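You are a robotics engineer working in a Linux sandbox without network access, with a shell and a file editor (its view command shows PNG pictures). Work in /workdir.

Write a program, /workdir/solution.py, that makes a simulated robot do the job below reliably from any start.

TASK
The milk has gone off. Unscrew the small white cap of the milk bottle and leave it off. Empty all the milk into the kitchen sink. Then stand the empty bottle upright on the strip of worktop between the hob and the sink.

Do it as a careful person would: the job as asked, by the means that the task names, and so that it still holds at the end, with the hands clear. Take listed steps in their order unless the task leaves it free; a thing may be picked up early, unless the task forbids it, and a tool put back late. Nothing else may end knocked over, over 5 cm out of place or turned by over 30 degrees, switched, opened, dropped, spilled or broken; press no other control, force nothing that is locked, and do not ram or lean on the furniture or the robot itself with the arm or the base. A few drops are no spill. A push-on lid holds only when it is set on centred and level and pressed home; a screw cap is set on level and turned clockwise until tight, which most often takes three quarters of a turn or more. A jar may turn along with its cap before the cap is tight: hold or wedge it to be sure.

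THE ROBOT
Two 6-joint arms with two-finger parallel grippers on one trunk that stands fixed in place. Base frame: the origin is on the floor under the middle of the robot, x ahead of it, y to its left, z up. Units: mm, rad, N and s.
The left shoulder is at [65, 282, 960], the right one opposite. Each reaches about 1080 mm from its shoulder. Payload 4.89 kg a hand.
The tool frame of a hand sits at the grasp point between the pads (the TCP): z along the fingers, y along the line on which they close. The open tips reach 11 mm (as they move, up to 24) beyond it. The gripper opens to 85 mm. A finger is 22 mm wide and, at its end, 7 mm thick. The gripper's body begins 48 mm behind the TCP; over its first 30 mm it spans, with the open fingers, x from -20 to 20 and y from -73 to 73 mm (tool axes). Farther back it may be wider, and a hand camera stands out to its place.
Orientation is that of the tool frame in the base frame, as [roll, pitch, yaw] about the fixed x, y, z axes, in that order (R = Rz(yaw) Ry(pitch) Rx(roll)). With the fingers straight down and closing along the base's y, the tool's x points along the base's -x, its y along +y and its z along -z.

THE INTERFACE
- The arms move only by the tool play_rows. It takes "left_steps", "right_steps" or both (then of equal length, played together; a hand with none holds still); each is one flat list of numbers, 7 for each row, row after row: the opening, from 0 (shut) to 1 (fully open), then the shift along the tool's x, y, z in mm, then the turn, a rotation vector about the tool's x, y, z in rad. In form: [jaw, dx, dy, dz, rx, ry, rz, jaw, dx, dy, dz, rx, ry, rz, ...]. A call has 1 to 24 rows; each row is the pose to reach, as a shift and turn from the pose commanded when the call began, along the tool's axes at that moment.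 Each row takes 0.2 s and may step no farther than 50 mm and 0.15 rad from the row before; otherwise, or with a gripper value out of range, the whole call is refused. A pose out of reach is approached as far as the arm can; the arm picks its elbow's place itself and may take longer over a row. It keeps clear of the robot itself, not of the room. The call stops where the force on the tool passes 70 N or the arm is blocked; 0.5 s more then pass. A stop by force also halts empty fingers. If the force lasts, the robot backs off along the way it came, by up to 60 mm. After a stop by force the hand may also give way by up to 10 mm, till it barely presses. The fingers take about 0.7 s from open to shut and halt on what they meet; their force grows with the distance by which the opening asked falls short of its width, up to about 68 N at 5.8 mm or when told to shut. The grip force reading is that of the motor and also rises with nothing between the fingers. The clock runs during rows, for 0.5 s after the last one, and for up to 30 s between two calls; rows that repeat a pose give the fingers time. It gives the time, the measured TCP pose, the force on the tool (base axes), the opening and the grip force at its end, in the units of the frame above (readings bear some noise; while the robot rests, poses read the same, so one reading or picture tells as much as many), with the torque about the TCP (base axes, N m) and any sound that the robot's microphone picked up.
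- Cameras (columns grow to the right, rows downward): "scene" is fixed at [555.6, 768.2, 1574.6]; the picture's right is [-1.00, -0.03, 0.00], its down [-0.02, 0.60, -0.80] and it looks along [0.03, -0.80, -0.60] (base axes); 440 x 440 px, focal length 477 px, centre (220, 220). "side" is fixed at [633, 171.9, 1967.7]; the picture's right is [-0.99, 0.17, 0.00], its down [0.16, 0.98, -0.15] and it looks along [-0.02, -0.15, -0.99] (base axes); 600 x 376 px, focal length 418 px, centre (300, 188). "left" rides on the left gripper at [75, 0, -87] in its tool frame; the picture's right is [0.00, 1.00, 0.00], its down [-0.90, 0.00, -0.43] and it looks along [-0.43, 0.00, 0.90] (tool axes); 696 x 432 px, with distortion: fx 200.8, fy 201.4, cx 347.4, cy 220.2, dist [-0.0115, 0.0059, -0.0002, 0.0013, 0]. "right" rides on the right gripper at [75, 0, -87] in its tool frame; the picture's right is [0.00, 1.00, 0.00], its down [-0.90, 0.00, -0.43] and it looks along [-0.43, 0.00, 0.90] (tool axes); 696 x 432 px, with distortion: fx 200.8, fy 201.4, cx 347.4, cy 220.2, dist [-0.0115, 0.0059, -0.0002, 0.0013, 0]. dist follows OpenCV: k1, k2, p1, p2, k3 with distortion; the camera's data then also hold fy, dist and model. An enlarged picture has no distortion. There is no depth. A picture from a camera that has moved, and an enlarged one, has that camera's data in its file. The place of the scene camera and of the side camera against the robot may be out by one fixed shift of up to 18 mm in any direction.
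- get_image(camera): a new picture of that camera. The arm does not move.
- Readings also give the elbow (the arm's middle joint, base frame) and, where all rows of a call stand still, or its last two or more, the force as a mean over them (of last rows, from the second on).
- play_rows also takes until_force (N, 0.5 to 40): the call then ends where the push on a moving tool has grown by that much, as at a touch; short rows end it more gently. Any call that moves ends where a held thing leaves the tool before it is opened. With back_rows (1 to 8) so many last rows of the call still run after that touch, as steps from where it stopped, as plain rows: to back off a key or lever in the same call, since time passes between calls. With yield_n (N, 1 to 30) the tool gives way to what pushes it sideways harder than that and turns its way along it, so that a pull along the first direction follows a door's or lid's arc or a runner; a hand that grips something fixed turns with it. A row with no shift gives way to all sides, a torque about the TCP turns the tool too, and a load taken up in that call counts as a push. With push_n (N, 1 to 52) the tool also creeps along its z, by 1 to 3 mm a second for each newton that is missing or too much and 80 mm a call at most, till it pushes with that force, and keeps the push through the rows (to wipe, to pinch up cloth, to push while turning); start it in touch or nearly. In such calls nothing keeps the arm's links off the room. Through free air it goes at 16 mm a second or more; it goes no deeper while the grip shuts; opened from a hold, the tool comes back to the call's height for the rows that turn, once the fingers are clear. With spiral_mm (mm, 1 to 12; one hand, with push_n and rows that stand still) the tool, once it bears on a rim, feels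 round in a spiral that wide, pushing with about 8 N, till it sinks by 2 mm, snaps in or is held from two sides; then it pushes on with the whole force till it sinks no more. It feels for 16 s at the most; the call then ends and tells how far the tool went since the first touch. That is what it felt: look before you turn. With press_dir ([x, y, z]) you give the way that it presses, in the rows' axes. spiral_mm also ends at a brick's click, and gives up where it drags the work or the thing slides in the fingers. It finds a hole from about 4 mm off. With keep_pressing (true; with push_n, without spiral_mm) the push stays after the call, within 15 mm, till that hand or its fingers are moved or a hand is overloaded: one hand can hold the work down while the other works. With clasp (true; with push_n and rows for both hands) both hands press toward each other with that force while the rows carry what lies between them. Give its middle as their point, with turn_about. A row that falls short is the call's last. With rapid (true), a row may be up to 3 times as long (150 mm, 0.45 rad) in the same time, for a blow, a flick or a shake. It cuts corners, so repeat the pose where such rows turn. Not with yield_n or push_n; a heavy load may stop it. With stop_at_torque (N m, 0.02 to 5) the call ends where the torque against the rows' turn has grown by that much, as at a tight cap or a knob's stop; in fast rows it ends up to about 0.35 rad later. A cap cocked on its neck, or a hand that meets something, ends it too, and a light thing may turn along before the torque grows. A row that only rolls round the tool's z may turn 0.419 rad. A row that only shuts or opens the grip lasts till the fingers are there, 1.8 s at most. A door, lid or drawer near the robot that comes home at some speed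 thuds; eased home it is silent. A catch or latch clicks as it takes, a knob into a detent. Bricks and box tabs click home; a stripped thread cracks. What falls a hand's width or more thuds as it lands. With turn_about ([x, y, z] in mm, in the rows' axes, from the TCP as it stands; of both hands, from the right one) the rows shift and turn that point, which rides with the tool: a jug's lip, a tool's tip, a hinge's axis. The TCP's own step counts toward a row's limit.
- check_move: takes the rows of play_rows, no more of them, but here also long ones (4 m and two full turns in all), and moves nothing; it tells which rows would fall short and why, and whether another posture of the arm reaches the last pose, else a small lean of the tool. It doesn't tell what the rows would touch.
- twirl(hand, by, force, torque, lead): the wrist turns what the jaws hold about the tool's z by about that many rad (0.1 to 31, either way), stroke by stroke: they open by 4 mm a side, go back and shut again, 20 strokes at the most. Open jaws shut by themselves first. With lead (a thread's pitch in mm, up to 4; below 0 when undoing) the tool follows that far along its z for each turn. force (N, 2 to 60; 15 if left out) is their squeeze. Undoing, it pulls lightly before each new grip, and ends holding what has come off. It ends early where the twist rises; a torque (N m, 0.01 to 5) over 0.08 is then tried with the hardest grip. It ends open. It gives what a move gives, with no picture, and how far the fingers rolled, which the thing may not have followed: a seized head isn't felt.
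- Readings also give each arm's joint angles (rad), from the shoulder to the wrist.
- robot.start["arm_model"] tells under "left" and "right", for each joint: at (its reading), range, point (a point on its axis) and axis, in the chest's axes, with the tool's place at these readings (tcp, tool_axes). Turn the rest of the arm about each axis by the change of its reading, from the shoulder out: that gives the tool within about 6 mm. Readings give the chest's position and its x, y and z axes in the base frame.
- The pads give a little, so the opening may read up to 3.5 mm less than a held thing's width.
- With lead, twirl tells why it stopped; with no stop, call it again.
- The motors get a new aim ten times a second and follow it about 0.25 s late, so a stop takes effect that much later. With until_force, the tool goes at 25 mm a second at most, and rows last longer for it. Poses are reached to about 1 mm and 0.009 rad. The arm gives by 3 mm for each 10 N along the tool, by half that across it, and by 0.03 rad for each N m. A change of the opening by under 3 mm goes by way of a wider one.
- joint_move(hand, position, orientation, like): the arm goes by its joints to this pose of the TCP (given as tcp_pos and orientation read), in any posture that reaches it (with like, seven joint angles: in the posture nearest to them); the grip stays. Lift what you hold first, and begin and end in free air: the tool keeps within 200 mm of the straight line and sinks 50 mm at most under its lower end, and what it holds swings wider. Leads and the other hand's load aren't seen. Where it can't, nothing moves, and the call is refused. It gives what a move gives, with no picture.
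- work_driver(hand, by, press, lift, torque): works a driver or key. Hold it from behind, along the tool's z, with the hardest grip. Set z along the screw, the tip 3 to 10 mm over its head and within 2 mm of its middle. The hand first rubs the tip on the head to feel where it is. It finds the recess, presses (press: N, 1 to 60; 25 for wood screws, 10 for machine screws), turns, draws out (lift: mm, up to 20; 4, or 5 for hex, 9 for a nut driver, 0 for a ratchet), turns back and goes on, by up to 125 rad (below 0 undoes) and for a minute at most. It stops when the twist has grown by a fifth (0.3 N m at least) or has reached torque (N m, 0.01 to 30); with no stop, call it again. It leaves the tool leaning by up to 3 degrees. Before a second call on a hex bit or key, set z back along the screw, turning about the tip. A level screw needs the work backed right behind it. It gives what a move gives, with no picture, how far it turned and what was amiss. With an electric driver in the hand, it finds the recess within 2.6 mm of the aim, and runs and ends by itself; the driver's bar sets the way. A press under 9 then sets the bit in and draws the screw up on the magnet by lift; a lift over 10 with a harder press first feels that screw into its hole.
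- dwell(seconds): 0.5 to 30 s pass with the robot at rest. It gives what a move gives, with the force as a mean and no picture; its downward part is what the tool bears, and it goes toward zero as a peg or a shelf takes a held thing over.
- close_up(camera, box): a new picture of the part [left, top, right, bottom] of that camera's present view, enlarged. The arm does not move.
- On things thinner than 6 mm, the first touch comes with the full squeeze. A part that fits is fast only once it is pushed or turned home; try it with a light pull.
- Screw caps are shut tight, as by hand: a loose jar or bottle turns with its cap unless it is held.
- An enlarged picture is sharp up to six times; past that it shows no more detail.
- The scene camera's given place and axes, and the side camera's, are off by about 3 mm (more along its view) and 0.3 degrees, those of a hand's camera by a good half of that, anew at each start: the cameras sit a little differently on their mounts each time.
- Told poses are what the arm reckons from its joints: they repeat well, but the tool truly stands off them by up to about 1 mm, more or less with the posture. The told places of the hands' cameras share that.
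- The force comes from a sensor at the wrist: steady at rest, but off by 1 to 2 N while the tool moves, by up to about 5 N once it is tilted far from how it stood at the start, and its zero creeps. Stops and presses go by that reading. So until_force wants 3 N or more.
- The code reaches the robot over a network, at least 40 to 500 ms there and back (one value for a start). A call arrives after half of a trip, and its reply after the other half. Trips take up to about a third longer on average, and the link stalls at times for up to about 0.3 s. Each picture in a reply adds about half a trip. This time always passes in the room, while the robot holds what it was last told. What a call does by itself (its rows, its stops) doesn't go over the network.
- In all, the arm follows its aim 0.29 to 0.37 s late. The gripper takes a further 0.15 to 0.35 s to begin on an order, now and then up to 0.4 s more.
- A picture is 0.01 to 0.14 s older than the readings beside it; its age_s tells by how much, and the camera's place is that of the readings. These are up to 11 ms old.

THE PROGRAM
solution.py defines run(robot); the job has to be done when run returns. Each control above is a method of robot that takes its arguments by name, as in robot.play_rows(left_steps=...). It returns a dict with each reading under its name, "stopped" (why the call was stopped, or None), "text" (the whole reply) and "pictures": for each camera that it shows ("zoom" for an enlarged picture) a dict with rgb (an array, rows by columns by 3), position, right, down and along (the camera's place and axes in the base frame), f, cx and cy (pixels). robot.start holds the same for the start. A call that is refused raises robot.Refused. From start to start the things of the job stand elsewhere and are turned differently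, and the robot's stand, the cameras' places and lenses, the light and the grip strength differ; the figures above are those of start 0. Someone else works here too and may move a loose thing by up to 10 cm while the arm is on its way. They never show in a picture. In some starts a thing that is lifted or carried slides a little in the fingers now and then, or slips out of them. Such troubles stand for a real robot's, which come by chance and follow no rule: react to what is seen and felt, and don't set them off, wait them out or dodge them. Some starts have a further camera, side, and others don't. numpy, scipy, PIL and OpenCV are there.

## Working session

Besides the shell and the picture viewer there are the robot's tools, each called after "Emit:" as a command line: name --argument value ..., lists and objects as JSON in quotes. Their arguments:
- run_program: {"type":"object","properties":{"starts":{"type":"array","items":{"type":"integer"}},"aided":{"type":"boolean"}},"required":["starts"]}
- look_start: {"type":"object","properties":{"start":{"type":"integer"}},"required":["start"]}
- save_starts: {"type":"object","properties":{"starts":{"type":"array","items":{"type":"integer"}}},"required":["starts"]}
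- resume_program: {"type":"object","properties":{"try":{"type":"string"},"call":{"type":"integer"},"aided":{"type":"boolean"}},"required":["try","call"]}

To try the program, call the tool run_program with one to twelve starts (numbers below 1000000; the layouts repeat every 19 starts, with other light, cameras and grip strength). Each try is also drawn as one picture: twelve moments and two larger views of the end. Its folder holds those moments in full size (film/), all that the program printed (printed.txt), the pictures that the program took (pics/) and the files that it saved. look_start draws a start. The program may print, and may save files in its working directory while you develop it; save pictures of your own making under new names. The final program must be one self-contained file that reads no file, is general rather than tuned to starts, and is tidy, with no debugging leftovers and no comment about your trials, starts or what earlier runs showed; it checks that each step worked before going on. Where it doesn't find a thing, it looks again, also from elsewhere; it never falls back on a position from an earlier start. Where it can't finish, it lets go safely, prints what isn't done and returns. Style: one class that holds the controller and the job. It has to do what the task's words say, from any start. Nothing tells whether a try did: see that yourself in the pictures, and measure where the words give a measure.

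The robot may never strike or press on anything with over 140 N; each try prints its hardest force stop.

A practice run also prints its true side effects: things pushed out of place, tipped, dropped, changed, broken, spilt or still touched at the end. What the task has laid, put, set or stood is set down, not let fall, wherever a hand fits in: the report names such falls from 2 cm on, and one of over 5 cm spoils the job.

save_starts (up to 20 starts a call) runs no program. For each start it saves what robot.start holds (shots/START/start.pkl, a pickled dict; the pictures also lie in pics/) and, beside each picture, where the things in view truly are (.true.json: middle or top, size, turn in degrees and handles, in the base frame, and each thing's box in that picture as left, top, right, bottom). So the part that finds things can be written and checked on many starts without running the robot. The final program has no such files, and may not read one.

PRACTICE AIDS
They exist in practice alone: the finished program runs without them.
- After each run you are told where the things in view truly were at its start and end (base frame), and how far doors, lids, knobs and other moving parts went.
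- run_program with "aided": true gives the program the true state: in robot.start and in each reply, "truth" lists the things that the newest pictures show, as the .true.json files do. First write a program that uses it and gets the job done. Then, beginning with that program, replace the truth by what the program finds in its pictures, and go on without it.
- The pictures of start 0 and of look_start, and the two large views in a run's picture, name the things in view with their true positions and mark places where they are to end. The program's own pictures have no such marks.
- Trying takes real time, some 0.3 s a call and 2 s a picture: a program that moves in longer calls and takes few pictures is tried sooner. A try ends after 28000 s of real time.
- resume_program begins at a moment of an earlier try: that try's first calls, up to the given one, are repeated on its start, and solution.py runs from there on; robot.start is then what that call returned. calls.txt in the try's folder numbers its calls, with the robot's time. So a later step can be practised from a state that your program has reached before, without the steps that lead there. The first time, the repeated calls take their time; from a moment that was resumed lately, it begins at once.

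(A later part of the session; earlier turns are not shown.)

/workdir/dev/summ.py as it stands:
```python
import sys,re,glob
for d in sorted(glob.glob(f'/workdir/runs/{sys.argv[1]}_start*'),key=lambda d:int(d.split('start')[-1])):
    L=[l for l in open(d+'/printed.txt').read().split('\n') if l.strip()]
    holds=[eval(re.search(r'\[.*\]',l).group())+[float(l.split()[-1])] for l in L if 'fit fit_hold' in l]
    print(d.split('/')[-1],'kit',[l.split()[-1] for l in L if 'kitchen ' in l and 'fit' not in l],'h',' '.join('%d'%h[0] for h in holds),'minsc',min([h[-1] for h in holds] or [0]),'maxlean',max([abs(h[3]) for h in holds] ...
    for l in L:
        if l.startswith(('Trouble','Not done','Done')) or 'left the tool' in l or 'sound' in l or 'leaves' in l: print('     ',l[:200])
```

Emit:
run_program --starts '[38,39,40,41,42,43,44,45,46,47,48,49]' --aided true

```text
start 38: the program ran to its end; ended at 205 s after 97 calls; force stops 0; side effects: none; picture: runs/011_start38/film.png
truly, at the start (base frame, mm): milk bottle middle [677.0, 290.0, 1020.0], turned -26.0 degrees; sink bowl middle [836.0, -140.0, 752.0], turned -90.0 degrees; worktop by the hob top [730.0, 250.0, 910.0], turned -90.0 degrees; milk bottle cap middle [677.0, 290.0, 1126.0], turned -26.0 degrees; back hob knob middle [660.0, 445.0, 920.0], turned to 240.0 degrees (shut 240.0, open 0.0); oven cloth middle [771.0, 642.0, 1165.0], its own corners [[690.0, 641.0, 1111.0], [836.0, 635.0, 1103.0], [845.0, 650.0, 1118.0], [706.0, 643.0, 1108.0]], 12% lying open; front hob knob middle [660.0, 545.0, 920.0], turned to 240.0 degrees (shut 240.0, open 0.0)
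truly, at the end (base frame, mm): milk bottle middle [709.0, 239.0, 1020.0], turned -27.0 degrees; sink bowl middle [836.0, -140.0, 752.0], turned -90.0 degrees; worktop by the hob top [730.0, 250.0, 910.0], turned -90.0 degrees; milk bottle cap middle [568.0, 439.0, 917.0], turned -160.0 degrees; back hob knob middle [660.0, 445.0, 920.0], turned to 240.0 degrees (shut 240.0, open 0.0); serving spoon middle [999.0, 105.0, 1031.0], turned -90.0 degrees; front hob knob middle [660.0, 545.0, 920.0], turned to 240.0 degrees (shut 240.0, open 0.0); skimmer middle [1026.0, 136.0, 1038.0], turned -70.0 degrees; garlic bulb middle [1017.0, 215.0, 934.0], turned -90.0 degrees
truly, parts that move: back hob knob turns from 240 (shut) to 0 (open) degrees: 240 at the start, 240 to 240 on the way, 240 at the end; front hob knob turns from 240 (shut) to 0 (open) degrees: 240 at the start, 240 to 240 on the way, 240 at the end; fan slider slides from 0 (shut) to 36 (open) mm: 0 at the start, 0 to 0 on the way, 0 at the end; washer power button slides from 0 (shut) to 2 (open) mm: -0 at the start, -0 to -0 on the way, -0 at the end; oven door turns from 0 (shut) to 88 (open) degrees: -0 at the start, -0 to -0 on the way, -0 at the end; kitchen tap spout turns from 0 (shut) to 60 (open) degrees: 0 at the start, 0 to 0 on the way, 0 at the end; kitchen tap lever turns from 0 (shut) to 40 (open) degrees: 0 at the start, 0 to 0 on the way, 0 at the end

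start 39: the program ran to its end; ended at 168 s after 92 calls; force stops 0; side effects: milk bottle is still touched; picture: runs/011_start39/film.png
truly, at the start (base frame, mm): milk bottle middle [730.0, 266.0, 1020.0], turned 59.0 degrees; sink bowl middle [887.0, -140.0, 752.0], turned -90.0 degrees; worktop by the hob top [780.0, 250.0, 910.0], turned -90.0 degrees; milk bottle cap middle [730.0, 266.0, 1126.0], turned 59.0 degrees
truly, at the end (base frame, mm): milk bottle middle [737.0, 181.0, 1020.0], turned 44.0 degrees; sink bowl middle [887.0, -140.0, 752.0], turned -90.0 degrees; back hob knob middle [710.0, 445.0, 920.0], turned to 240.0 degrees (shut 240.0, open 0.0); milk bottle cap middle [624.0, 445.0, 917.0], turned -77.0 degrees; serving spoon middle [1049.0, 105.0, 1031.0], turned -90.0 degrees; skimmer middle [1076.0, 137.0, 1038.0], turned -69.0 degrees; garlic bulb middle [1067.0, 216.0, 934.0], turned -90.0 degrees; garlic bulb middle [1067.0, 258.0, 934.0], turned -89.0 degrees; garlic jar middle [1085.0, 240.0, 972.0], turned -90.0 degrees; utensil holder middle [1088.0, 105.0, 980.0], turned -90.0 degrees; onion net middle [1090.0, 248.0, 967.0]; front hob knob middle [710.0, 545.0, 920.0], turned to 240.0 degrees (shut 240.0, open 0.0); slotted turner middle [1105.0, 75.0, 1038.0], turned -72.0 degrees; wooden spatula middle [1132.0, 105.0, 1048.0], turned -103.0 degrees; program dial middle [594.0, 467.0, 762.0], turned to 0.0 degrees (shut 0.0, open 315.0); washing-up liquid middle [1100.0, -45.0, 1030.0], turned -72.0 degrees
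truly, parts that move: back hob knob turns from 240 (shut) to 0 (open) degrees: 240 at the start, 240 to 240 on the way, 240 at the end; fan slider slides from 0 (shut) to 36 (open) mm: 0 at the start, 0 to 0 on the way, 0 at the end; washer start button slides from 0 (shut) to 2 (open) mm: -0 at the start, -0 to -0 on the way, -0 at the end; program dial turns from 0 (shut) to 315 (open) degrees: 0 at the start, 0 to 0 on the way, 0 at the end; washer power button slides from 0 (shut) to 2 (open) mm: -0 at the start, -0 to -0 on the way, -0 at the end; front hob knob turns from 240 (shut) to 0 (open) degrees: 240 at the start, 240 to 240 on the way, 240 at the end; oven door turns from 0 (shut) to 88 (open) degrees: -0 at the start, -0 to -0 on the way, -0 at the end; kitchen tap spout turns from 0 (shut) to 60 (open) degrees: 0 at the start, 0 to 0 on the way, 0 at the end

start 40: the program ran to its end; ended at 193 s after 99 calls; force stops 0; side effects: milk bottle is still touched; picture: runs/011_start40/film.png
truly, at the start (base frame, mm): milk bottle middle [702.0, 255.0, 1020.0], turned -63.0 degrees; sink bowl middle [886.0, -140.0, 752.0], turned -90.0 degrees; worktop by the hob top [780.0, 250.0, 910.0], turned -90.0 degrees; milk bottle cap middle [702.0, 255.0, 1126.0], turned -63.0 degrees
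truly, at the end (base frame, mm): milk bottle middle [740.0, 165.0, 1022.0], turned -80.0 degrees; sink bowl middle [886.0, -140.0, 752.0], turned -90.0 degrees; worktop by the hob top [780.0, 250.0, 910.0], turned -90.0 degrees; serving spoon middle [1049.0, 105.0, 1031.0], turned -90.0 degrees; back hob knob middle [710.0, 445.0, 920.0], turned to 240.0 degrees (shut 240.0, open 0.0); milk bottle cap middle [619.0, 440.0, 917.0], turned 159.0 degrees; skimmer middle [1076.0, 136.0, 1038.0], turned -70.0 degrees; garlic bulb middle [1067.0, 215.0, 934.0], turned -90.0 degrees; garlic bulb middle [1067.0, 257.0, 934.0], turned -89.0 degrees; utensil holder middle [1088.0, 105.0, 980.0], turned -90.0 degrees; garlic jar middle [1085.0, 240.0, 972.0], turned -90.0 degrees; onion net middle [1090.0, 248.0, 967.0]; slotted turner middle [1105.0, 75.0, 1038.0], turned -72.0 degrees; front hob knob middle [710.0, 545.0, 920.0], turned to 240.0 degrees (shut 240.0, open 0.0); wooden spatula middle [1132.0, 105.0, 1048.0], turned -103.0 degrees; washing-up liquid middle [1100.0, -45.0, 1030.0], turned -72.0 degrees
truly, parts that move: back hob knob turns from 240 (shut) to 0 (open) degrees: 240 at the start, 240 to 240 on the way, 240 at the end; fan slider slides from 0 (shut) to 36 (open) mm: 0 at the start, 0 to 0 on the way, 0 at the end; program dial turns from 0 (shut) to 315 (open) degrees: 0 at the start, 0 to 0 on the way, 0 at the end; washer start button slides from 0 (shut) to 2 (open) mm: -0 at the start, -0 to -0 on the way, -0 at the end; washer power button slides from 0 (shut) to 2 (open) mm: -0 at the start, -0 to -0 on the way, -0 at the end; front hob knob turns from 240 (shut) to 0 (open) degrees: 240 at the start, 240 to 240 on the way, 240 at the end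; oven door turns from 0 (shut) to 88 (open) degrees: -0 at the start, -0 to -0 on the way, -0 at the end; kitchen tap spout turns from 0 (shut) to 60 (open) degrees: 0 at the start, 0 to 0 on the way, 0 at the end

start 41: the program ran to its end; ended at 192 s after 103 calls; force stops 0; side effects: milk bottle is still touched; picture: runs/011_start41/film.png
truly, at the start (base frame, mm): milk bottle middle [707.0, 259.0, 1020.0], turned -19.0 degrees; sink bowl middle [886.0, -190.0, 752.0], turned -90.0 degrees; worktop by the hob top [780.0, 200.0, 910.0], turned -90.0 degrees; milk bottle cap middle [707.0, 259.0, 1126.0], turned -19.0 degrees
truly, at the end (base frame, mm): milk bottle middle [730.0, 117.0, 1021.0], turned -44.0 degrees; sink bowl middle [886.0, -190.0, 752.0], turned -90.0 degrees; worktop by the hob top [780.0, 200.0, 910.0], turned -90.0 degrees; back hob knob middle [710.0, 395.0, 920.0], turned to 240.0 degrees (shut 240.0, open 0.0); milk bottle cap middle [625.0, 391.0, 917.0], turned -156.0 degrees; serving spoon middle [1049.0, 55.0, 1031.0], turned -90.0 degrees; skimmer middle [1076.0, 86.0, 1038.0], turned -70.0 degrees; garlic bulb middle [1067.0, 165.0, 934.0], turned -90.0 degrees; garlic bulb middle [1067.0, 207.0, 934.0], turned -89.0 degrees; utensil holder middle [1088.0, 55.0, 980.0], turned -90.0 degrees; garlic jar middle [1085.0, 190.0, 972.0], turned -90.0 degrees; onion net middle [1090.0, 198.0, 967.0]; slotted turner middle [1105.0, 25.0, 1038.0], turned -72.0 degrees; front hob knob middle [710.0, 495.0, 920.0], turned to 240.0 degrees (shut 240.0, open 0.0); wooden spatula middle [1132.0, 55.0, 1048.0], turned -103.0 degrees; washing-up liquid middle [1100.0, -95.0, 1030.0], turned -72.0 degrees
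truly, parts that move: back hob knob turns from 240 (shut) to 0 (open) degrees: 240 at the start, 240 to 240 on the way, 240 at the end; fan slider slides from 0 (shut) to 36 (open) mm: 0 at the start, 0 to 0 on the way, 0 at the end; program dial turns from 0 (shut) to 315 (open) degrees: 0 at the start, 0 to 0 on the way, 0 at the end; front hob knob turns from 240 (shut) to 0 (open) degrees: 240 at the start, 240 to 240 on the way, 240 at the end; washer start button slides from 0 (shut) to 2 (open) mm: -0 at the start, -0 to -0 on the way, -0 at the end; washer power button slides from 0 (shut) to 2 (open) mm: -0 at the start, -0 to -0 on the way, -0 at the end; oven door turns from 0 (shut) to 88 (open) degrees: -0 at the start, -0 to -0 on the way, -0 at the end; kitchen tap spout turns from 0 (shut) to 60 (open) degrees: 0 at the start, 0 to 0 on the way, 0 at the end

start 42: the program ran to its end; ended at 253 s after 124 calls; force stops 0; side effects: none; picture: runs/011_start42/film.png
truly, at the start (base frame, mm): milk bottle middle [732.0, 216.0, 1020.0], turned 92.0 degrees; sink bowl middle [886.0, -140.0, 752.0], turned -90.0 degrees; worktop by the hob top [780.0, 250.0, 910.0], turned -90.0 degrees; milk bottle cap middle [732.0, 216.0, 1126.0], turned 92.0 degrees
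truly, at the end (base frame, mm): milk bottle middle [757.0, 237.0, 1020.0], turned 81.0 degrees; sink bowl middle [886.0, -140.0, 752.0], turned -90.0 degrees; worktop by the hob top [780.0, 250.0, 910.0], turned -90.0 degrees; milk bottle cap middle [621.0, 442.0, 917.0], turned -46.0 degrees; back hob knob middle [710.0, 445.0, 920.0], turned to 240.0 degrees (shut 240.0, open 0.0); serving spoon middle [1049.0, 105.0, 1031.0], turned -90.0 degrees; front hob knob middle [710.0, 545.0, 920.0], turned to 240.0 degrees (shut 240.0, open 0.0); skimmer middle [1076.0, 136.0, 1038.0], turned -70.0 degrees; garlic bulb middle [1067.0, 215.0, 934.0], turned -90.0 degrees
truly, parts that move: back hob knob turns from 240 (shut) to 0 (open) degrees: 240 at the start, 240 to 240 on the way, 240 at the end; fan slider slides from 0 (shut) to 36 (open) mm: 0 at the start, 0 to 0 on the way, 0 at the end; washer start button slides from 0 (shut) to 2 (open) mm: -0 at the start, -0 to -0 on the way, -0 at the end; program dial turns from 0 (shut) to 315 (open) degrees: 0 at the start, 0 to 0 on the way, 0 at the end; front hob knob turns from 240 (shut) to 0 (open) degrees: 240 at the start, 240 to 240 on the way, 240 at the end; oven door turns from 0 (shut) to 88 (open) degrees: -0 at the start, -0 to -0 on the way, -0 at the end; kitchen tap spout turns from 0 (shut) to 60 (open) degrees: 0 at the start, 0 to 0 on the way, 0 at the end; kitchen tap lever turns from 0 (shut) to 40 (open) degrees: 0 at the start, 0 to 0 on the way, 0 at the end

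start 43: the program ran to its end; ended at 231 s after 105 calls; force stops 0; side effects: none; picture: runs/011_start43/film.png
truly, at the start (base frame, mm): milk bottle middle [711.0, 256.0, 1020.0], turned 161.0 degrees; sink bowl middle [886.0, -140.0, 752.0], turned -90.0 degrees; worktop by the hob top [780.0, 250.0, 910.0], turned -90.0 degrees; milk bottle cap middle [711.0, 256.0, 1126.0], turned 161.0 degrees
truly, at the end (base frame, mm): milk bottle middle [761.0, 241.0, 1020.0], turned 156.0 degrees; sink bowl middle [886.0, -140.0, 752.0], turned -90.0 degrees; worktop by the hob top [780.0, 250.0, 910.0], turned -90.0 degrees; milk bottle cap middle [622.0, 444.0, 917.0], turned 25.0 degrees; back hob knob middle [710.0, 445.0, 920.0], turned to 240.0 degrees (shut 240.0, open 0.0); serving spoon middle [1049.0, 105.0, 1031.0], turned -90.0 degrees; program dial middle [594.0, 467.0, 762.0], turned to 0.0 degrees (shut 0.0, open 315.0); front hob knob middle [710.0, 545.0, 920.0], turned to 240.0 degrees (shut 240.0, open 0.0); skimmer middle [1076.0, 136.0, 1038.0], turned -70.0 degrees; garlic bulb middle [1067.0, 215.0, 934.0], turned -90.0 degrees
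truly, parts that move: back hob knob turns from 240 (shut) to 0 (open) degrees: 240 at the start, 240 to 240 on the way, 240 at the end; fan slider slides from 0 (shut) to 36 (open) mm: 0 at the start, 0 to 0 on the way, 0 at the end; program dial turns from 0 (shut) to 315 (open) degrees: 0 at the start, 0 to 0 on the way, 0 at the end; washer start button slides from 0 (shut) to 2 (open) mm: -0 at the start, -0 to -0 on the way, -0 at the end; washer power button slides from 0 (shut) to 2 (open) mm: -0 at the start, -0 to -0 on the way, -0 at the end; front hob knob turns from 240 (shut) to 0 (open) degrees: 240 at the start, 240 to 240 on the way, 240 at the end; oven door turns from 0 (shut) to 88 (open) degrees: -0 at the start, -0 to -0 on the way, -0 at the end; kitchen tap spout turns from 0 (shut) to 60 (open) degrees: 0 at the start, 0 to 0 on the way, 0 at the end

start 44: the program ran to its end; ended at 196 s after 97 calls; force stops 0; side effects: none; picture: runs/011_start44/film.png
truly, at the start (base frame, mm): milk bottle middle [684.0, 200.0, 1020.0], turned -118.0 degrees; sink bowl middle [837.0, -140.0, 752.0], turned -90.0 degrees; worktop by the hob top [730.0, 250.0, 910.0], turned -90.0 degrees; milk bottle cap middle [684.0, 200.0, 1126.0], turned -118.0 degrees
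truly, at the end (base frame, mm): milk bottle middle [702.0, 236.0, 1020.0], turned -124.0 degrees; sink bowl middle [837.0, -140.0, 752.0], turned -90.0 degrees; worktop by the hob top [730.0, 250.0, 910.0], turned -90.0 degrees; milk bottle cap middle [569.0, 443.0, 917.0], turned 99.0 degrees; back hob knob middle [660.0, 445.0, 920.0], turned to 240.0 degrees (shut 240.0, open 0.0); serving spoon middle [999.0, 105.0, 1031.0], turned -90.0 degrees; program dial middle [544.0, 467.0, 762.0], turned to 0.0 degrees (shut 0.0, open 315.0); front hob knob middle [660.0, 545.0, 920.0], turned to 240.0 degrees (shut 240.0, open 0.0); skimmer middle [1026.0, 137.0, 1038.0], turned -69.0 degrees; garlic bulb middle [1017.0, 216.0, 934.0], turned -90.0 degrees
truly, parts that move: back hob knob turns from 240 (shut) to 0 (open) degrees: 240 at the start, 240 to 240 on the way, 240 at the end; fan slider slides from 0 (shut) to 36 (open) mm: 0 at the start, 0 to 0 on the way, 0 at the end; program dial turns from 0 (shut) to 315 (open) degrees: 0 at the start, 0 to 0 on the way, 0 at the end; front hob knob turns from 240 (shut) to 0 (open) degrees: 240 at the start, 240 to 240 on the way, 240 at the end; oven door turns from 0 (shut) to 88 (open) degrees: -0 at the start, -0 to -0 on the way, -0 at the end; kitchen tap spout turns from 0 (shut) to 60 (open) degrees: 0 at the start, 0 to 0 on the way, 0 at the end; kitchen tap lever turns from 0 (shut) to 40 (open) degrees: 0 at the start, 0 to 0 on the way, 0 at the end

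start 45: the program ran to its end; ended at 263 s after 75 calls; force stops 0; side effects: none; picture: runs/011_start45/film.png
truly, at the start (base frame, mm): milk bottle middle [724.0, 265.0, 1020.0], turned 30.0 degrees; sink bowl middle [886.0, -190.0, 752.0], turned -90.0 degrees; worktop by the hob top [780.0, 200.0, 910.0], turned -90.0 degrees; milk bottle cap middle [724.0, 265.0, 1126.0], turned 30.0 degrees; back hob knob middle [710.0, 395.0, 920.0], turned to 240.0 degrees (shut 240.0, open 0.0); kitchen window handle middle [275.0, 628.0, 1280.0], turned to 90.0 degrees (shut 0.0, open 90.0); front hob knob middle [710.0, 495.0, 920.0], turned to 240.0 degrees (shut 240.0, open 0.0)
truly, at the end (base frame, mm): milk bottle middle [726.0, 264.0, 1020.0], turned 42.0 degrees; sink bowl middle [886.0, -190.0, 752.0], turned -90.0 degrees; worktop by the hob top [780.0, 200.0, 910.0], turned -90.0 degrees; milk bottle cap middle [726.0, 264.0, 1130.0], turned 64.0 degrees; back hob knob middle [710.0, 395.0, 920.0], turned to 240.0 degrees (shut 240.0, open 0.0); front hob knob middle [710.0, 495.0, 920.0], turned to 240.0 degrees (shut 240.0, open 0.0)
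truly, parts that move: back hob knob turns from 240 (shut) to 0 (open) degrees: 240 at the start, 240 to 240 on the way, 240 at the end; kitchen window handle turns from 0 (shut) to 90 (open) degrees: 90 at the start, 90 to 90 on the way, 90 at the end; front hob knob turns from 240 (shut) to 0 (open) degrees: 240 at the start, 240 to 240 on the way, 240 at the end; fan slider slides from 0 (shut) to 36 (open) mm: 0 at the start, 0 to 0 on the way, 0 at the end; washer power button slides from 0 (shut) to 2 (open) mm: -0 at the start, -0 to -0 on the way, -0 at the end; oven door turns from 0 (shut) to 88 (open) degrees: -0 at the start, -0 to -0 on the way, -0 at the end

start 46: the program ran to its end; ended at 221 s after 90 calls; force stops 0; side effects: none; picture: runs/011_start46/film.png
truly, at the start (base frame, mm): milk bottle middle [756.0, 223.0, 1020.0], turned 74.0 degrees; sink bowl middle [936.0, -140.0, 752.0], turned -90.0 degrees; worktop by the hob top [830.0, 250.0, 910.0], turned -90.0 degrees; milk bottle cap middle [756.0, 223.0, 1126.0], turned 74.0 degrees
truly, at the end (base frame, mm): milk bottle middle [806.0, 238.0, 1020.0], turned 78.0 degrees; sink bowl middle [936.0, -140.0, 752.0], turned -90.0 degrees; worktop by the hob top [830.0, 250.0, 910.0], turned -90.0 degrees; milk bottle cap middle [868.0, 229.0, 917.0], turned 106.0 degrees; back hob knob middle [760.0, 445.0, 920.0], turned to 240.0 degrees (shut 240.0, open 0.0); serving spoon middle [1099.0, 105.0, 1031.0], turned -90.0 degrees; front hob knob middle [760.0, 545.0, 920.0], turned to 240.0 degrees (shut 240.0, open 0.0); skimmer middle [1126.0, 136.0, 1038.0], turned -70.0 degrees
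truly, parts that move: back hob knob turns from 240 (shut) to 0 (open) degrees: 240 at the start, 240 to 240 on the way, 240 at the end; fan slider slides from 0 (shut) to 36 (open) mm: 0 at the start, 0 to 0 on the way, 0 at the end; washer start button slides from 0 (shut) to 2 (open) mm: -0 at the start, -0 to -0 on the way, -0 at the end; washer power button slides from 0 (shut) to 2 (open) mm: -0 at the start, -0 to -0 on the way, -0 at the end; program dial turns from 0 (shut) to 315 (open) degrees: 0 at the start, 0 to 0 on the way, 0 at the end; front hob knob turns from 240 (shut) to 0 (open) degrees: 240 at the start, 240 to 240 on the way, 240 at the end; oven door turns from 0 (shut) to 88 (open) degrees: -0 at the start, -0 to -0 on the way, -0 at the end; kitchen tap spout turns from 0 (shut) to 60 (open) degrees: 0 at the start, 0 to 0 on the way, 0 at the end

start 47: the program ran to its end; ended at 190 s after 82 calls; force stops 0; side effects: none; picture: runs/011_start47/film.png
truly, at the start (base frame, mm): milk bottle middle [711.0, 244.0, 1020.0], turned -73.0 degrees; sink bowl middle [886.0, -90.0, 752.0], turned -90.0 degrees; worktop by the hob top [780.0, 300.0, 910.0], turned -90.0 degrees; milk bottle cap middle [711.0, 244.0, 1126.0], turned -73.0 degrees
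truly, at the end (base frame, mm): milk bottle middle [757.0, 290.0, 1020.0], turned -73.0 degrees; sink bowl middle [886.0, -90.0, 752.0], turned -90.0 degrees; worktop by the hob top [780.0, 300.0, 910.0], turned -90.0 degrees; milk bottle cap middle [620.0, 492.0, 917.0], turned 149.0 degrees; back hob knob middle [710.0, 495.0, 920.0], turned to 240.0 degrees (shut 240.0, open 0.0); serving spoon middle [1049.0, 155.0, 1031.0], turned -90.0 degrees; program dial middle [594.0, 517.0, 762.0], turned to 0.0 degrees (shut 0.0, open 315.0); front hob knob middle [710.0, 595.0, 920.0], turned to 240.0 degrees (shut 240.0, open 0.0); skimmer middle [1076.0, 186.0, 1038.0], turned -70.0 degrees; garlic bulb middle [1067.0, 265.0, 934.0], turned -90.0 degrees
truly, parts that move: back hob knob turns from 240 (shut) to 0 (open) degrees: 240 at the start, 240 to 240 on the way, 240 at the end; fan slider slides from 0 (shut) to 36 (open) mm: 0 at the start, 0 to 0 on the way, 0 at the end; program dial turns from 0 (shut) to 315 (open) degrees: 0 at the start, 0 to 0 on the way, 0 at the end; front hob knob turns from 240 (shut) to 0 (open) degrees: 240 at the start, 240 to 240 on the way, 240 at the end; oven door turns from 0 (shut) to 88 (open) degrees: -0 at the start, -0 to -0 on the way, -0 at the end; kitchen tap spout turns from 0 (shut) to 60 (open) degrees: 0 at the start, 0 to 0 on the way, 0 at the end; kitchen tap lever turns from 0 (shut) to 40 (open) degrees: 0 at the start, 0 to 0 on the way, 0 at the end

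start 48: the program ran to its end; ended at 223 s after 97 calls; force stops 0; side effects: none; picture: runs/011_start48/film.png
truly, at the start (base frame, mm): milk bottle middle [674.0, 327.0, 1020.0], turned -112.0 degrees; sink bowl middle [837.0, -90.0, 752.0], turned -90.0 degrees; worktop by the hob top [730.0, 300.0, 910.0], turned -90.0 degrees; milk bottle cap middle [674.0, 327.0, 1126.0], turned -112.0 degrees
truly, at the end (base frame, mm): milk bottle middle [705.0, 292.0, 1020.0], turned -112.0 degrees; sink bowl middle [837.0, -90.0, 752.0], turned -90.0 degrees; worktop by the hob top [730.0, 300.0, 910.0], turned -90.0 degrees; milk bottle cap middle [569.0, 499.0, 917.0], turned 105.0 degrees; back hob knob middle [660.0, 495.0, 920.0], turned to 240.0 degrees (shut 240.0, open 0.0); serving spoon middle [999.0, 155.0, 1031.0], turned -90.0 degrees; skimmer middle [1026.0, 187.0, 1038.0], turned -69.0 degrees; front hob knob middle [660.0, 595.0, 920.0], turned to 240.0 degrees (shut 240.0, open 0.0); garlic bulb middle [1017.0, 266.0, 934.0], turned -90.0 degrees; utensil holder middle [1038.0, 155.0, 980.0], turned -90.0 degrees
truly, parts that move: back hob knob turns from 240 (shut) to 0 (open) degrees: 240 at the start, 240 to 240 on the way, 240 at the end; fan slider slides from 0 (shut) to 36 (open) mm: 0 at the start, 0 to 0 on the way, 0 at the end; washer start button slides from 0 (shut) to 2 (open) mm: -0 at the start, -0 to -0 on the way, -0 at the end; washer power button slides from 0 (shut) to 2 (open) mm: -0 at the start, -0 to -0 on the way, -0 at the end; program dial turns from 0 (shut) to 315 (open) degrees: 0 at the start, 0 to 0 on the way, 0 at the end; front hob knob turns from 240 (shut) to 0 (open) degrees: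 240 at the start, 240 to 240 on the way, 240 at the end; oven door turns from 0 (shut) to 88 (open) degrees: -0 at the start, -0 to -0 on the way, -0 at the end; kitchen tap spout turns from 0 (shut) to 60 (open) degrees: 0 at the start, 0 to 0 on the way, 0 at the end

start 49: the program ran to its end; ended at 209 s after 103 calls; force stops 0; side effects: none; picture: runs/011_start49/film.png
truly, at the start (base frame, mm): milk bottle middle [733.0, 265.0, 1020.0], turned 50.0 degrees; sink bowl middle [886.0, -190.0, 752.0], turned -90.0 degrees; worktop by the hob top [780.0, 200.0, 910.0], turned -90.0 degrees; milk bottle cap middle [733.0, 265.0, 1126.0], turned 50.0 degrees; back hob knob middle [710.0, 395.0, 920.0], turned to 240.0 degrees (shut 240.0, open 0.0); front hob knob middle [710.0, 495.0, 920.0], turned to 240.0 degrees (shut 240.0, open 0.0)
truly, at the end (base frame, mm): milk bottle middle [758.0, 188.0, 1020.0], turned 42.0 degrees; sink bowl middle [886.0, -190.0, 752.0], turned -90.0 degrees; worktop by the hob top [780.0, 200.0, 910.0], turned -90.0 degrees; milk bottle cap middle [621.0, 388.0, 917.0], turned -81.0 degrees; back hob knob middle [710.0, 395.0, 920.0], turned to 240.0 degrees (shut 240.0, open 0.0); serving spoon middle [1049.0, 55.0, 1031.0], turned -90.0 degrees; front hob knob middle [710.0, 495.0, 920.0], turned to 240.0 degrees (shut 240.0, open 0.0); skimmer middle [1076.0, 86.0, 1038.0], turned -70.0 degrees; garlic bulb middle [1067.0, 165.0, 934.0], turned -90.0 degrees
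truly, parts that move: back hob knob turns from 240 (shut) to 0 (open) degrees: 240 at the start, 240 to 240 on the way, 240 at the end; front hob knob turns from 240 (shut) to 0 (open) degrees: 240 at the start, 240 to 240 on the way, 240 at the end; fan slider slides from 0 (shut) to 36 (open) mm: 0 at the start, 0 to 0 on the way, 0 at the end; washer power button slides from 0 (shut) to 2 (open) mm: -0 at the start, -0 to -0 on the way, -0 at the end; oven door turns from 0 (shut) to 88 (open) degrees: -0 at the start, -0 to -0 on the way, -0 at the end; kitchen tap spout turns from 0 (shut) to 60 (open) degrees: 0 at the start, 0 to 0 on the way, 0 at the end; kitchen tap lever turns from 0 (shut) to 40 (open) degrees: 0 at the start, 0 to 0 on the way, 0 at the end
```

```bash
cd /workdir; python dev/summ.py 011
```

```text
011_start38 kit ['1.94', '1.73'] h 100 100 100 134 102 104 104 102 102 102 102 102 102 102 104 102 102 102 102 104 102 102 102 102 minsc 0.33 maxlean 0.04
      Done.
011_start39 kit ['1.53', '1.84'] h 99 99 99 99 99 133 133 133 minsc 0.43 maxlean 0.06
      Trouble: the bottle has slid in the fingers
      Trouble: the bottle doesn't meet the worktop
      Trouble: the bottle doesn't meet the worktop
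      Trouble: the bottle doesn't meet the worktop
      Trouble: the bottle doesn't meet the worktop
      Not done: empty the milk into the sink; stand the bottle between hob and sink
011_start40 kit ['1.34', '1.7'] h 102 99 99 99 99 99 99 135 135 135 135 minsc 0.31 maxlean 0.14
      Trouble: the bottle has slid in the fingers
      Trouble: the bottle doesn't meet the worktop
      Trouble: the bottle doesn't meet the worktop
      Trouble: the bottle doesn't meet the worktop
      Trouble: the bottle doesn't meet the worktop
      Not done: empty the milk into the sink; stand the bottle between hob and sink
011_start41 kit ['1.3', '1.47'] h 100 100 102 100 100 100 100 100 138 136 138 138 138 minsc 0.38 maxlean 0.06
      Trouble: the bottle has slid in the fingers
      Trouble: the bottle doesn't meet the worktop
      Trouble: the bottle doesn't meet the worktop
      Trouble: the bottle doesn't meet the worktop
      Trouble: the bottle doesn't meet the worktop
      Not done: empty the milk into the sink; stand the bottle between hob and sink
011_start42 kit ['1.63', '1.79'] h 99 99 99 99 99 99 99 99 107 107 107 107 107 107 107 104 99 99 99 99 99 99 99 99 99 99 99 99 99 97 99 99 99 97 99 minsc 0.31 maxlean 0.2
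      Trouble: the bottle has slid in the fingers
      Done.
011_start43 kit ['1.17', '1.87'] h 99 99 99 99 99 99 99 99 97 97 97 97 97 99 117 117 115 121 121 121 100 99 101 101 101 minsc 0.24 maxlean 0.32
      Done.
011_start44 kit ['1.37', '1.72'] h 99 99 101 101 101 101 101 101 101 101 101 99 101 101 101 101 101 137 106 99 99 99 99 minsc 0.41 maxlean 0.02
      Done.
011_start45 kit ['1.66', '1.8'] h 100 100 minsc 0.56 maxlean 0.0
      Trouble: the cap doesn't come up with the hand
      Trouble: the cap doesn't come off
      Trouble: the cap doesn't come off
      Trouble: the cap doesn't come off
      Not done: take the cap off; empty the milk into the sink; stand the bottle between hob and sink
011_start46 kit ['1.3', '1.78'] h 99 99 99 99 99 99 97 99 99 99 97 99 99 99 103 105 105 105 105 minsc 0.42 maxlean 0.04
      Trouble: the cap has slipped out of the fingers
      Done.
011_start47 kit ['1.56', '1.72'] h 99 99 99 99 99 99 99 99 97 97 97 97 99 99 99 99 99 99 99 minsc 0.36 maxlean 0.02
      Done.
011_start48 kit ['1.48', '1.8'] h 91 99 99 99 99 99 99 99 101 99 99 99 99 99 99 99 99 99 99 99 99 minsc 0.19 maxlean 0.02
      Done.
011_start49 kit ['1.5', '1.75'] h 100 100 100 100 100 100 100 100 100 100 100 98 100 100 100 100 100 132 132 101 100 100 100 100 100 minsc 0.35 maxlean 0.08
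      Done.
```

```bash
cd /workdir && grep -v '^\s*$' runs/011_start39/printed.txt | cut -c1-150 | grep -A22 INJECT | grep -v '^[0-9]* look'; echo; grep -v '^\s*$' runs/011_start40/printed.txt | cut -c1-150 | grep -A20 INJECT | grep -v '^[0-9]* look'; echo;  grep -v '^\s*$' runs/011_start45/printed.txt | cut -c1-220 | grep -A16 INJECT | grep -v '^[0-9]* look'
```

```text
INJECT 7
43 move<tilt_to<empty_bottle r 101.2 [743.7, 174.4, 1044.5] [2.5, -2.2, 0.0] 67.9 0.5 ('tle', [742, 177, 1021], 2)
   !! ['stopped in row 3 (right hand): the force on the tool changed by as much as was asked; the commanded pose now l']
44 move<tilt_to<empty_bottle r 103.6 [744.3, 174.0, 1073.4] [3.3, -3.4, -7.5] 61.6 81.1 ('tle', [744, 176, 1049], 3)
      fit fit_hold [133.9, -1.0, -4.0, 0.06] 0.43
46 move<tilt_to<empty_bottle r 107.6 [774.1, 132.8, 1084.6] [3.0, -3.5, -7.3] 61.6 81.4 ('tle', [771, 140, 1062], 18)
      fit fit_hold [133.9, -0.5, -1.0, -0.0] 0.46
Trouble: the bottle has slid in the fingers
48 move<withdraw_left<recover l 109.7 [594.9, 247.0, 1278.1] [-1.5, -0.9, 0.1] 84.7 0.1 ('tle', [771, 140, 1062], 18) ('cap', [624, 445, 917], 0)
49 move<left_to_lookout<withdraw_left l 110.7 [594.9, 247.0, 1278.1] [-1.5, -0.9, 0.0] 84.7 0.0 ('tle', [771, 140, 1062], 18) ('cap', [624, 445, 917],
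50 move<tilt_to<raise_bottle r 113.9 [736.1, 180.6, 1076.6] [3.9, -3.8, -7.3] 61.6 81.2 ('tle', [737, 181, 1053], 1)
      fit fit_hold [133.9, -0.5, -1.0, 0.0] 0.49
52 load<set_down<regrip r 116.3 [736.1, 180.6, 1076.9] [3.9, -3.6, -7.4] 61.6 81.4 ('tle', [737, 181, 1053], 1)
53 move<set_down<regrip r 122.0 [736.6, 180.4, 1044.4] [3.7, -4.0, -4.9] 61.6 80.6 ('tle', [737, 181, 1020], 1)
   !! ['stopped in row 24 (right hand): the force on the tool changed by as much as was asked; the commanded pose now ']
54 load<set_down<regrip r 123.2 [736.6, 180.4, 1044.4] [3.7, -4.2, -5.8] 61.6 81.0 ('tle', [737, 181, 1020], 1)
55 move<set_down<regrip r 124.5 [736.1, 180.4, 1044.3] [3.7, -4.6, -3.4] 61.6 81.5 ('tle', [737, 181, 1020], 1)
   !! ['stopped in row 3 (right hand): the force on the tool changed by as much as was asked; the commanded pose now l']
56 load<set_down<regrip r 125.7 [736.2, 180.5, 1044.4] [3.7, -4.3, -5.8] 61.6 80.5 ('tle', [737, 181, 1020], 1)
57 move<set_down<regrip r 127.0 [736.2, 180.3, 1044.3] [3.8, -4.0, -3.6] 61.6 81.3 ('tle', [737, 181, 1020], 1)

INJECT 7
47 move<tilt_to<empty_bottle r 113.8 [768.0, 110.3, 1046.8] [2.5, -1.8, -3.1] 67.3 0.5 ('tle', [764, 112, 1026], 18)
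   !! ['stopped in row 4 (right hand): the force on the tool changed by as much as was asked; the commanded pose now l']
48 move<tilt_to<empty_bottle r 116.3 [768.1, 110.5, 1075.9] [1.4, -1.4, -9.8] 59.3 65.9 ('tle', [762, 118, 1053], 23)
      fit fit_hold [135.28, 0.5, 0.0, -0.1] 0.31
50 move<tilt_to<empty_bottle r 120.7 [784.5, 58.3, 1073.7] [1.8, -0.7, -9.3] 59.3 65.7 ('tle', [776, 70, 1053], 37)
      fit fit_hold [135.28, -0.5, -3.0, -0.14] 0.42
Trouble: the bottle has slid in the fingers
52 move<withdraw_left<recover l 123.2 [594.7, 236.6, 1276.8] [1.0, -0.2, -0.9] 85.1 0.1 ('tle', [776, 70, 1053], 37) ('cap', [619, 440, 917], 0)
53 move<left_to_lookout<withdraw_left l 124.4 [594.9, 237.7, 1277.7] [0.6, -0.4, -1.0] 85.1 0.1 ('tle', [776, 70, 1053], 37) ('cap', [619, 440, 917], 
54 move<tilt_to<raise_bottle r 127.5 [756.3, 104.8, 1079.6] [2.3, -1.9, -9.3] 59.3 66.2 ('tle', [751, 110, 1056], 18)
      fit fit_hold [135.28, 0.0, -4.0, -0.12] 0.41
56 move<tilt_to<raise_bottle r 132.0 [729.9, 160.2, 1080.5] [1.7, -2.2, -8.9] 58.7 66.1 ('tle', [729, 159, 1055], 2)
      fit fit_hold [135.28, 0.5, -1.0, -0.12] 0.45
58 move<set_down<regrip r 134.8 [744.0, 167.5, 1077.5] [1.7, -1.4, -9.6] 58.7 66.1 ('tle', [740, 164, 1053], 5)
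59 load<set_down<regrip r 136.1 [743.9, 167.8, 1077.6] [1.9, -1.9, -9.5] 58.7 66.0 ('tle', [740, 165, 1053], 5)
60 move<set_down<regrip r 141.8 [744.5, 168.2, 1046.7] [1.8, -1.5, -5.4] 58.7 66.1 ('tle', [741, 165, 1022], 5)

INJECT 6
28 move<unscrew_cap<remove_cap l 64.9 [725.5, 263.9, 1166.8] [-0.1, 0.6, -0.4] 0.0 58.6 ('tle', [725, 264, 1020], 0) ('cap', [725, 264, 1130], 0)
Trouble: the cap doesn't come up with the hand
29 set_jaws<withdraw_left<recover l 66.8 [725.5, 263.8, 1166.8] [0.1, 0.2, -0.6] 64.5 0.0 ('tle', [725, 264, 1020], 0) ('cap', [725, 264, 1130], 0)
30 move<withdraw_left<recover l 67.8 [725.2, 263.8, 1175.9] [-0.3, -1.1, 0.2] 64.5 0.1 ('tle', [725, 264, 1020], 0) ('cap', [725, 264, 1130], 0)
31 move<withdraw_left<recover l 70.9 [725.6, 263.8, 1175.8] [-0.4, 0.5, 0.0] 64.5 0.0 ('tle', [725, 264, 1020], 0) ('cap', [725, 264, 1130], 0)
32 move<left_to_lookout<withdraw_left l 74.0 [594.8, 185.9, 1278.0] [-1.3, -0.4, 0.1] 85.2 0.0 ('tle', [725, 264, 1020], 0) ('cap', [725, 264, 1130], 0)
33 load<set_down<unscrew_cap r 75.3 [726.3, 266.3, 1009.7] [-6.2, -1.4, 0.8] 61.2 70.6 ('tle', [725, 264, 1020], 0)
34 set_jaws<unscrew_cap<remove_cap l 76.4 [595.0, 186.0, 1277.9] [-1.5, -0.8, -0.3] 85.2 0.1 ('tle', [725, 264, 1020], 0) ('cap', [725, 264, 1130], 0)
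35 move<unscrew_cap<remove_cap l 78.7 [723.9, 264.5, 1175.5] [-0.6, -0.8, 0.5] 85.2 0.1 ('tle', [725, 264, 1020], 0) ('cap', [725, 264, 1130], 0)
36 move<unscrew_cap<remove_cap l 81.1 [724.3, 265.7, 1137.4] [0.5, 0.1, 0.5] 85.2 0.0 ('tle', [725, 264, 1020], 0) ('cap', [725, 264, 1130], 0)
37 set_jaws<unscrew_cap<remove_cap l 83.2 [724.2, 265.5, 1137.5] [-0.3, -0.7, 0.5] 42.0 70.9 ('tle', [725, 264, 1020], 0) ('cap', [725, 264, 1130], 0)
38 unscrew_cap<remove_cap l 98.2 [724.0, 264.5, 1137.9] [0.0, -0.6, 0.2] 62.1 0.1 ('tle', [726, 264, 1020], 0) ('cap', [726, 264, 1130], 0)
   !! ['fingers rolled: -0.175', 'strokes: 2', 'stopped: the twist at the wrist rose to the torque asked for']
39 unscrew_cap<remove_cap l 113.4 [724.5, 264.1, 1138.3] [0.3, -0.4, -0.1] 62.4 0.0 ('tle', [726, 264, 1020], 0) ('cap', [726, 264, 1130], 0)
   !! ['fingers rolled: -0.14', 'strokes: 2', 'stopped: the twist at the wrist rose to the torque asked for']
40 unscrew_cap<remove_cap l 129.4 [724.3, 264.0, 1139.2] [0.1, -1.1, -0.2] 63.3 0.1 ('tle', [726, 264, 1020], 0) ('cap', [725, 264, 1130], 0)
```

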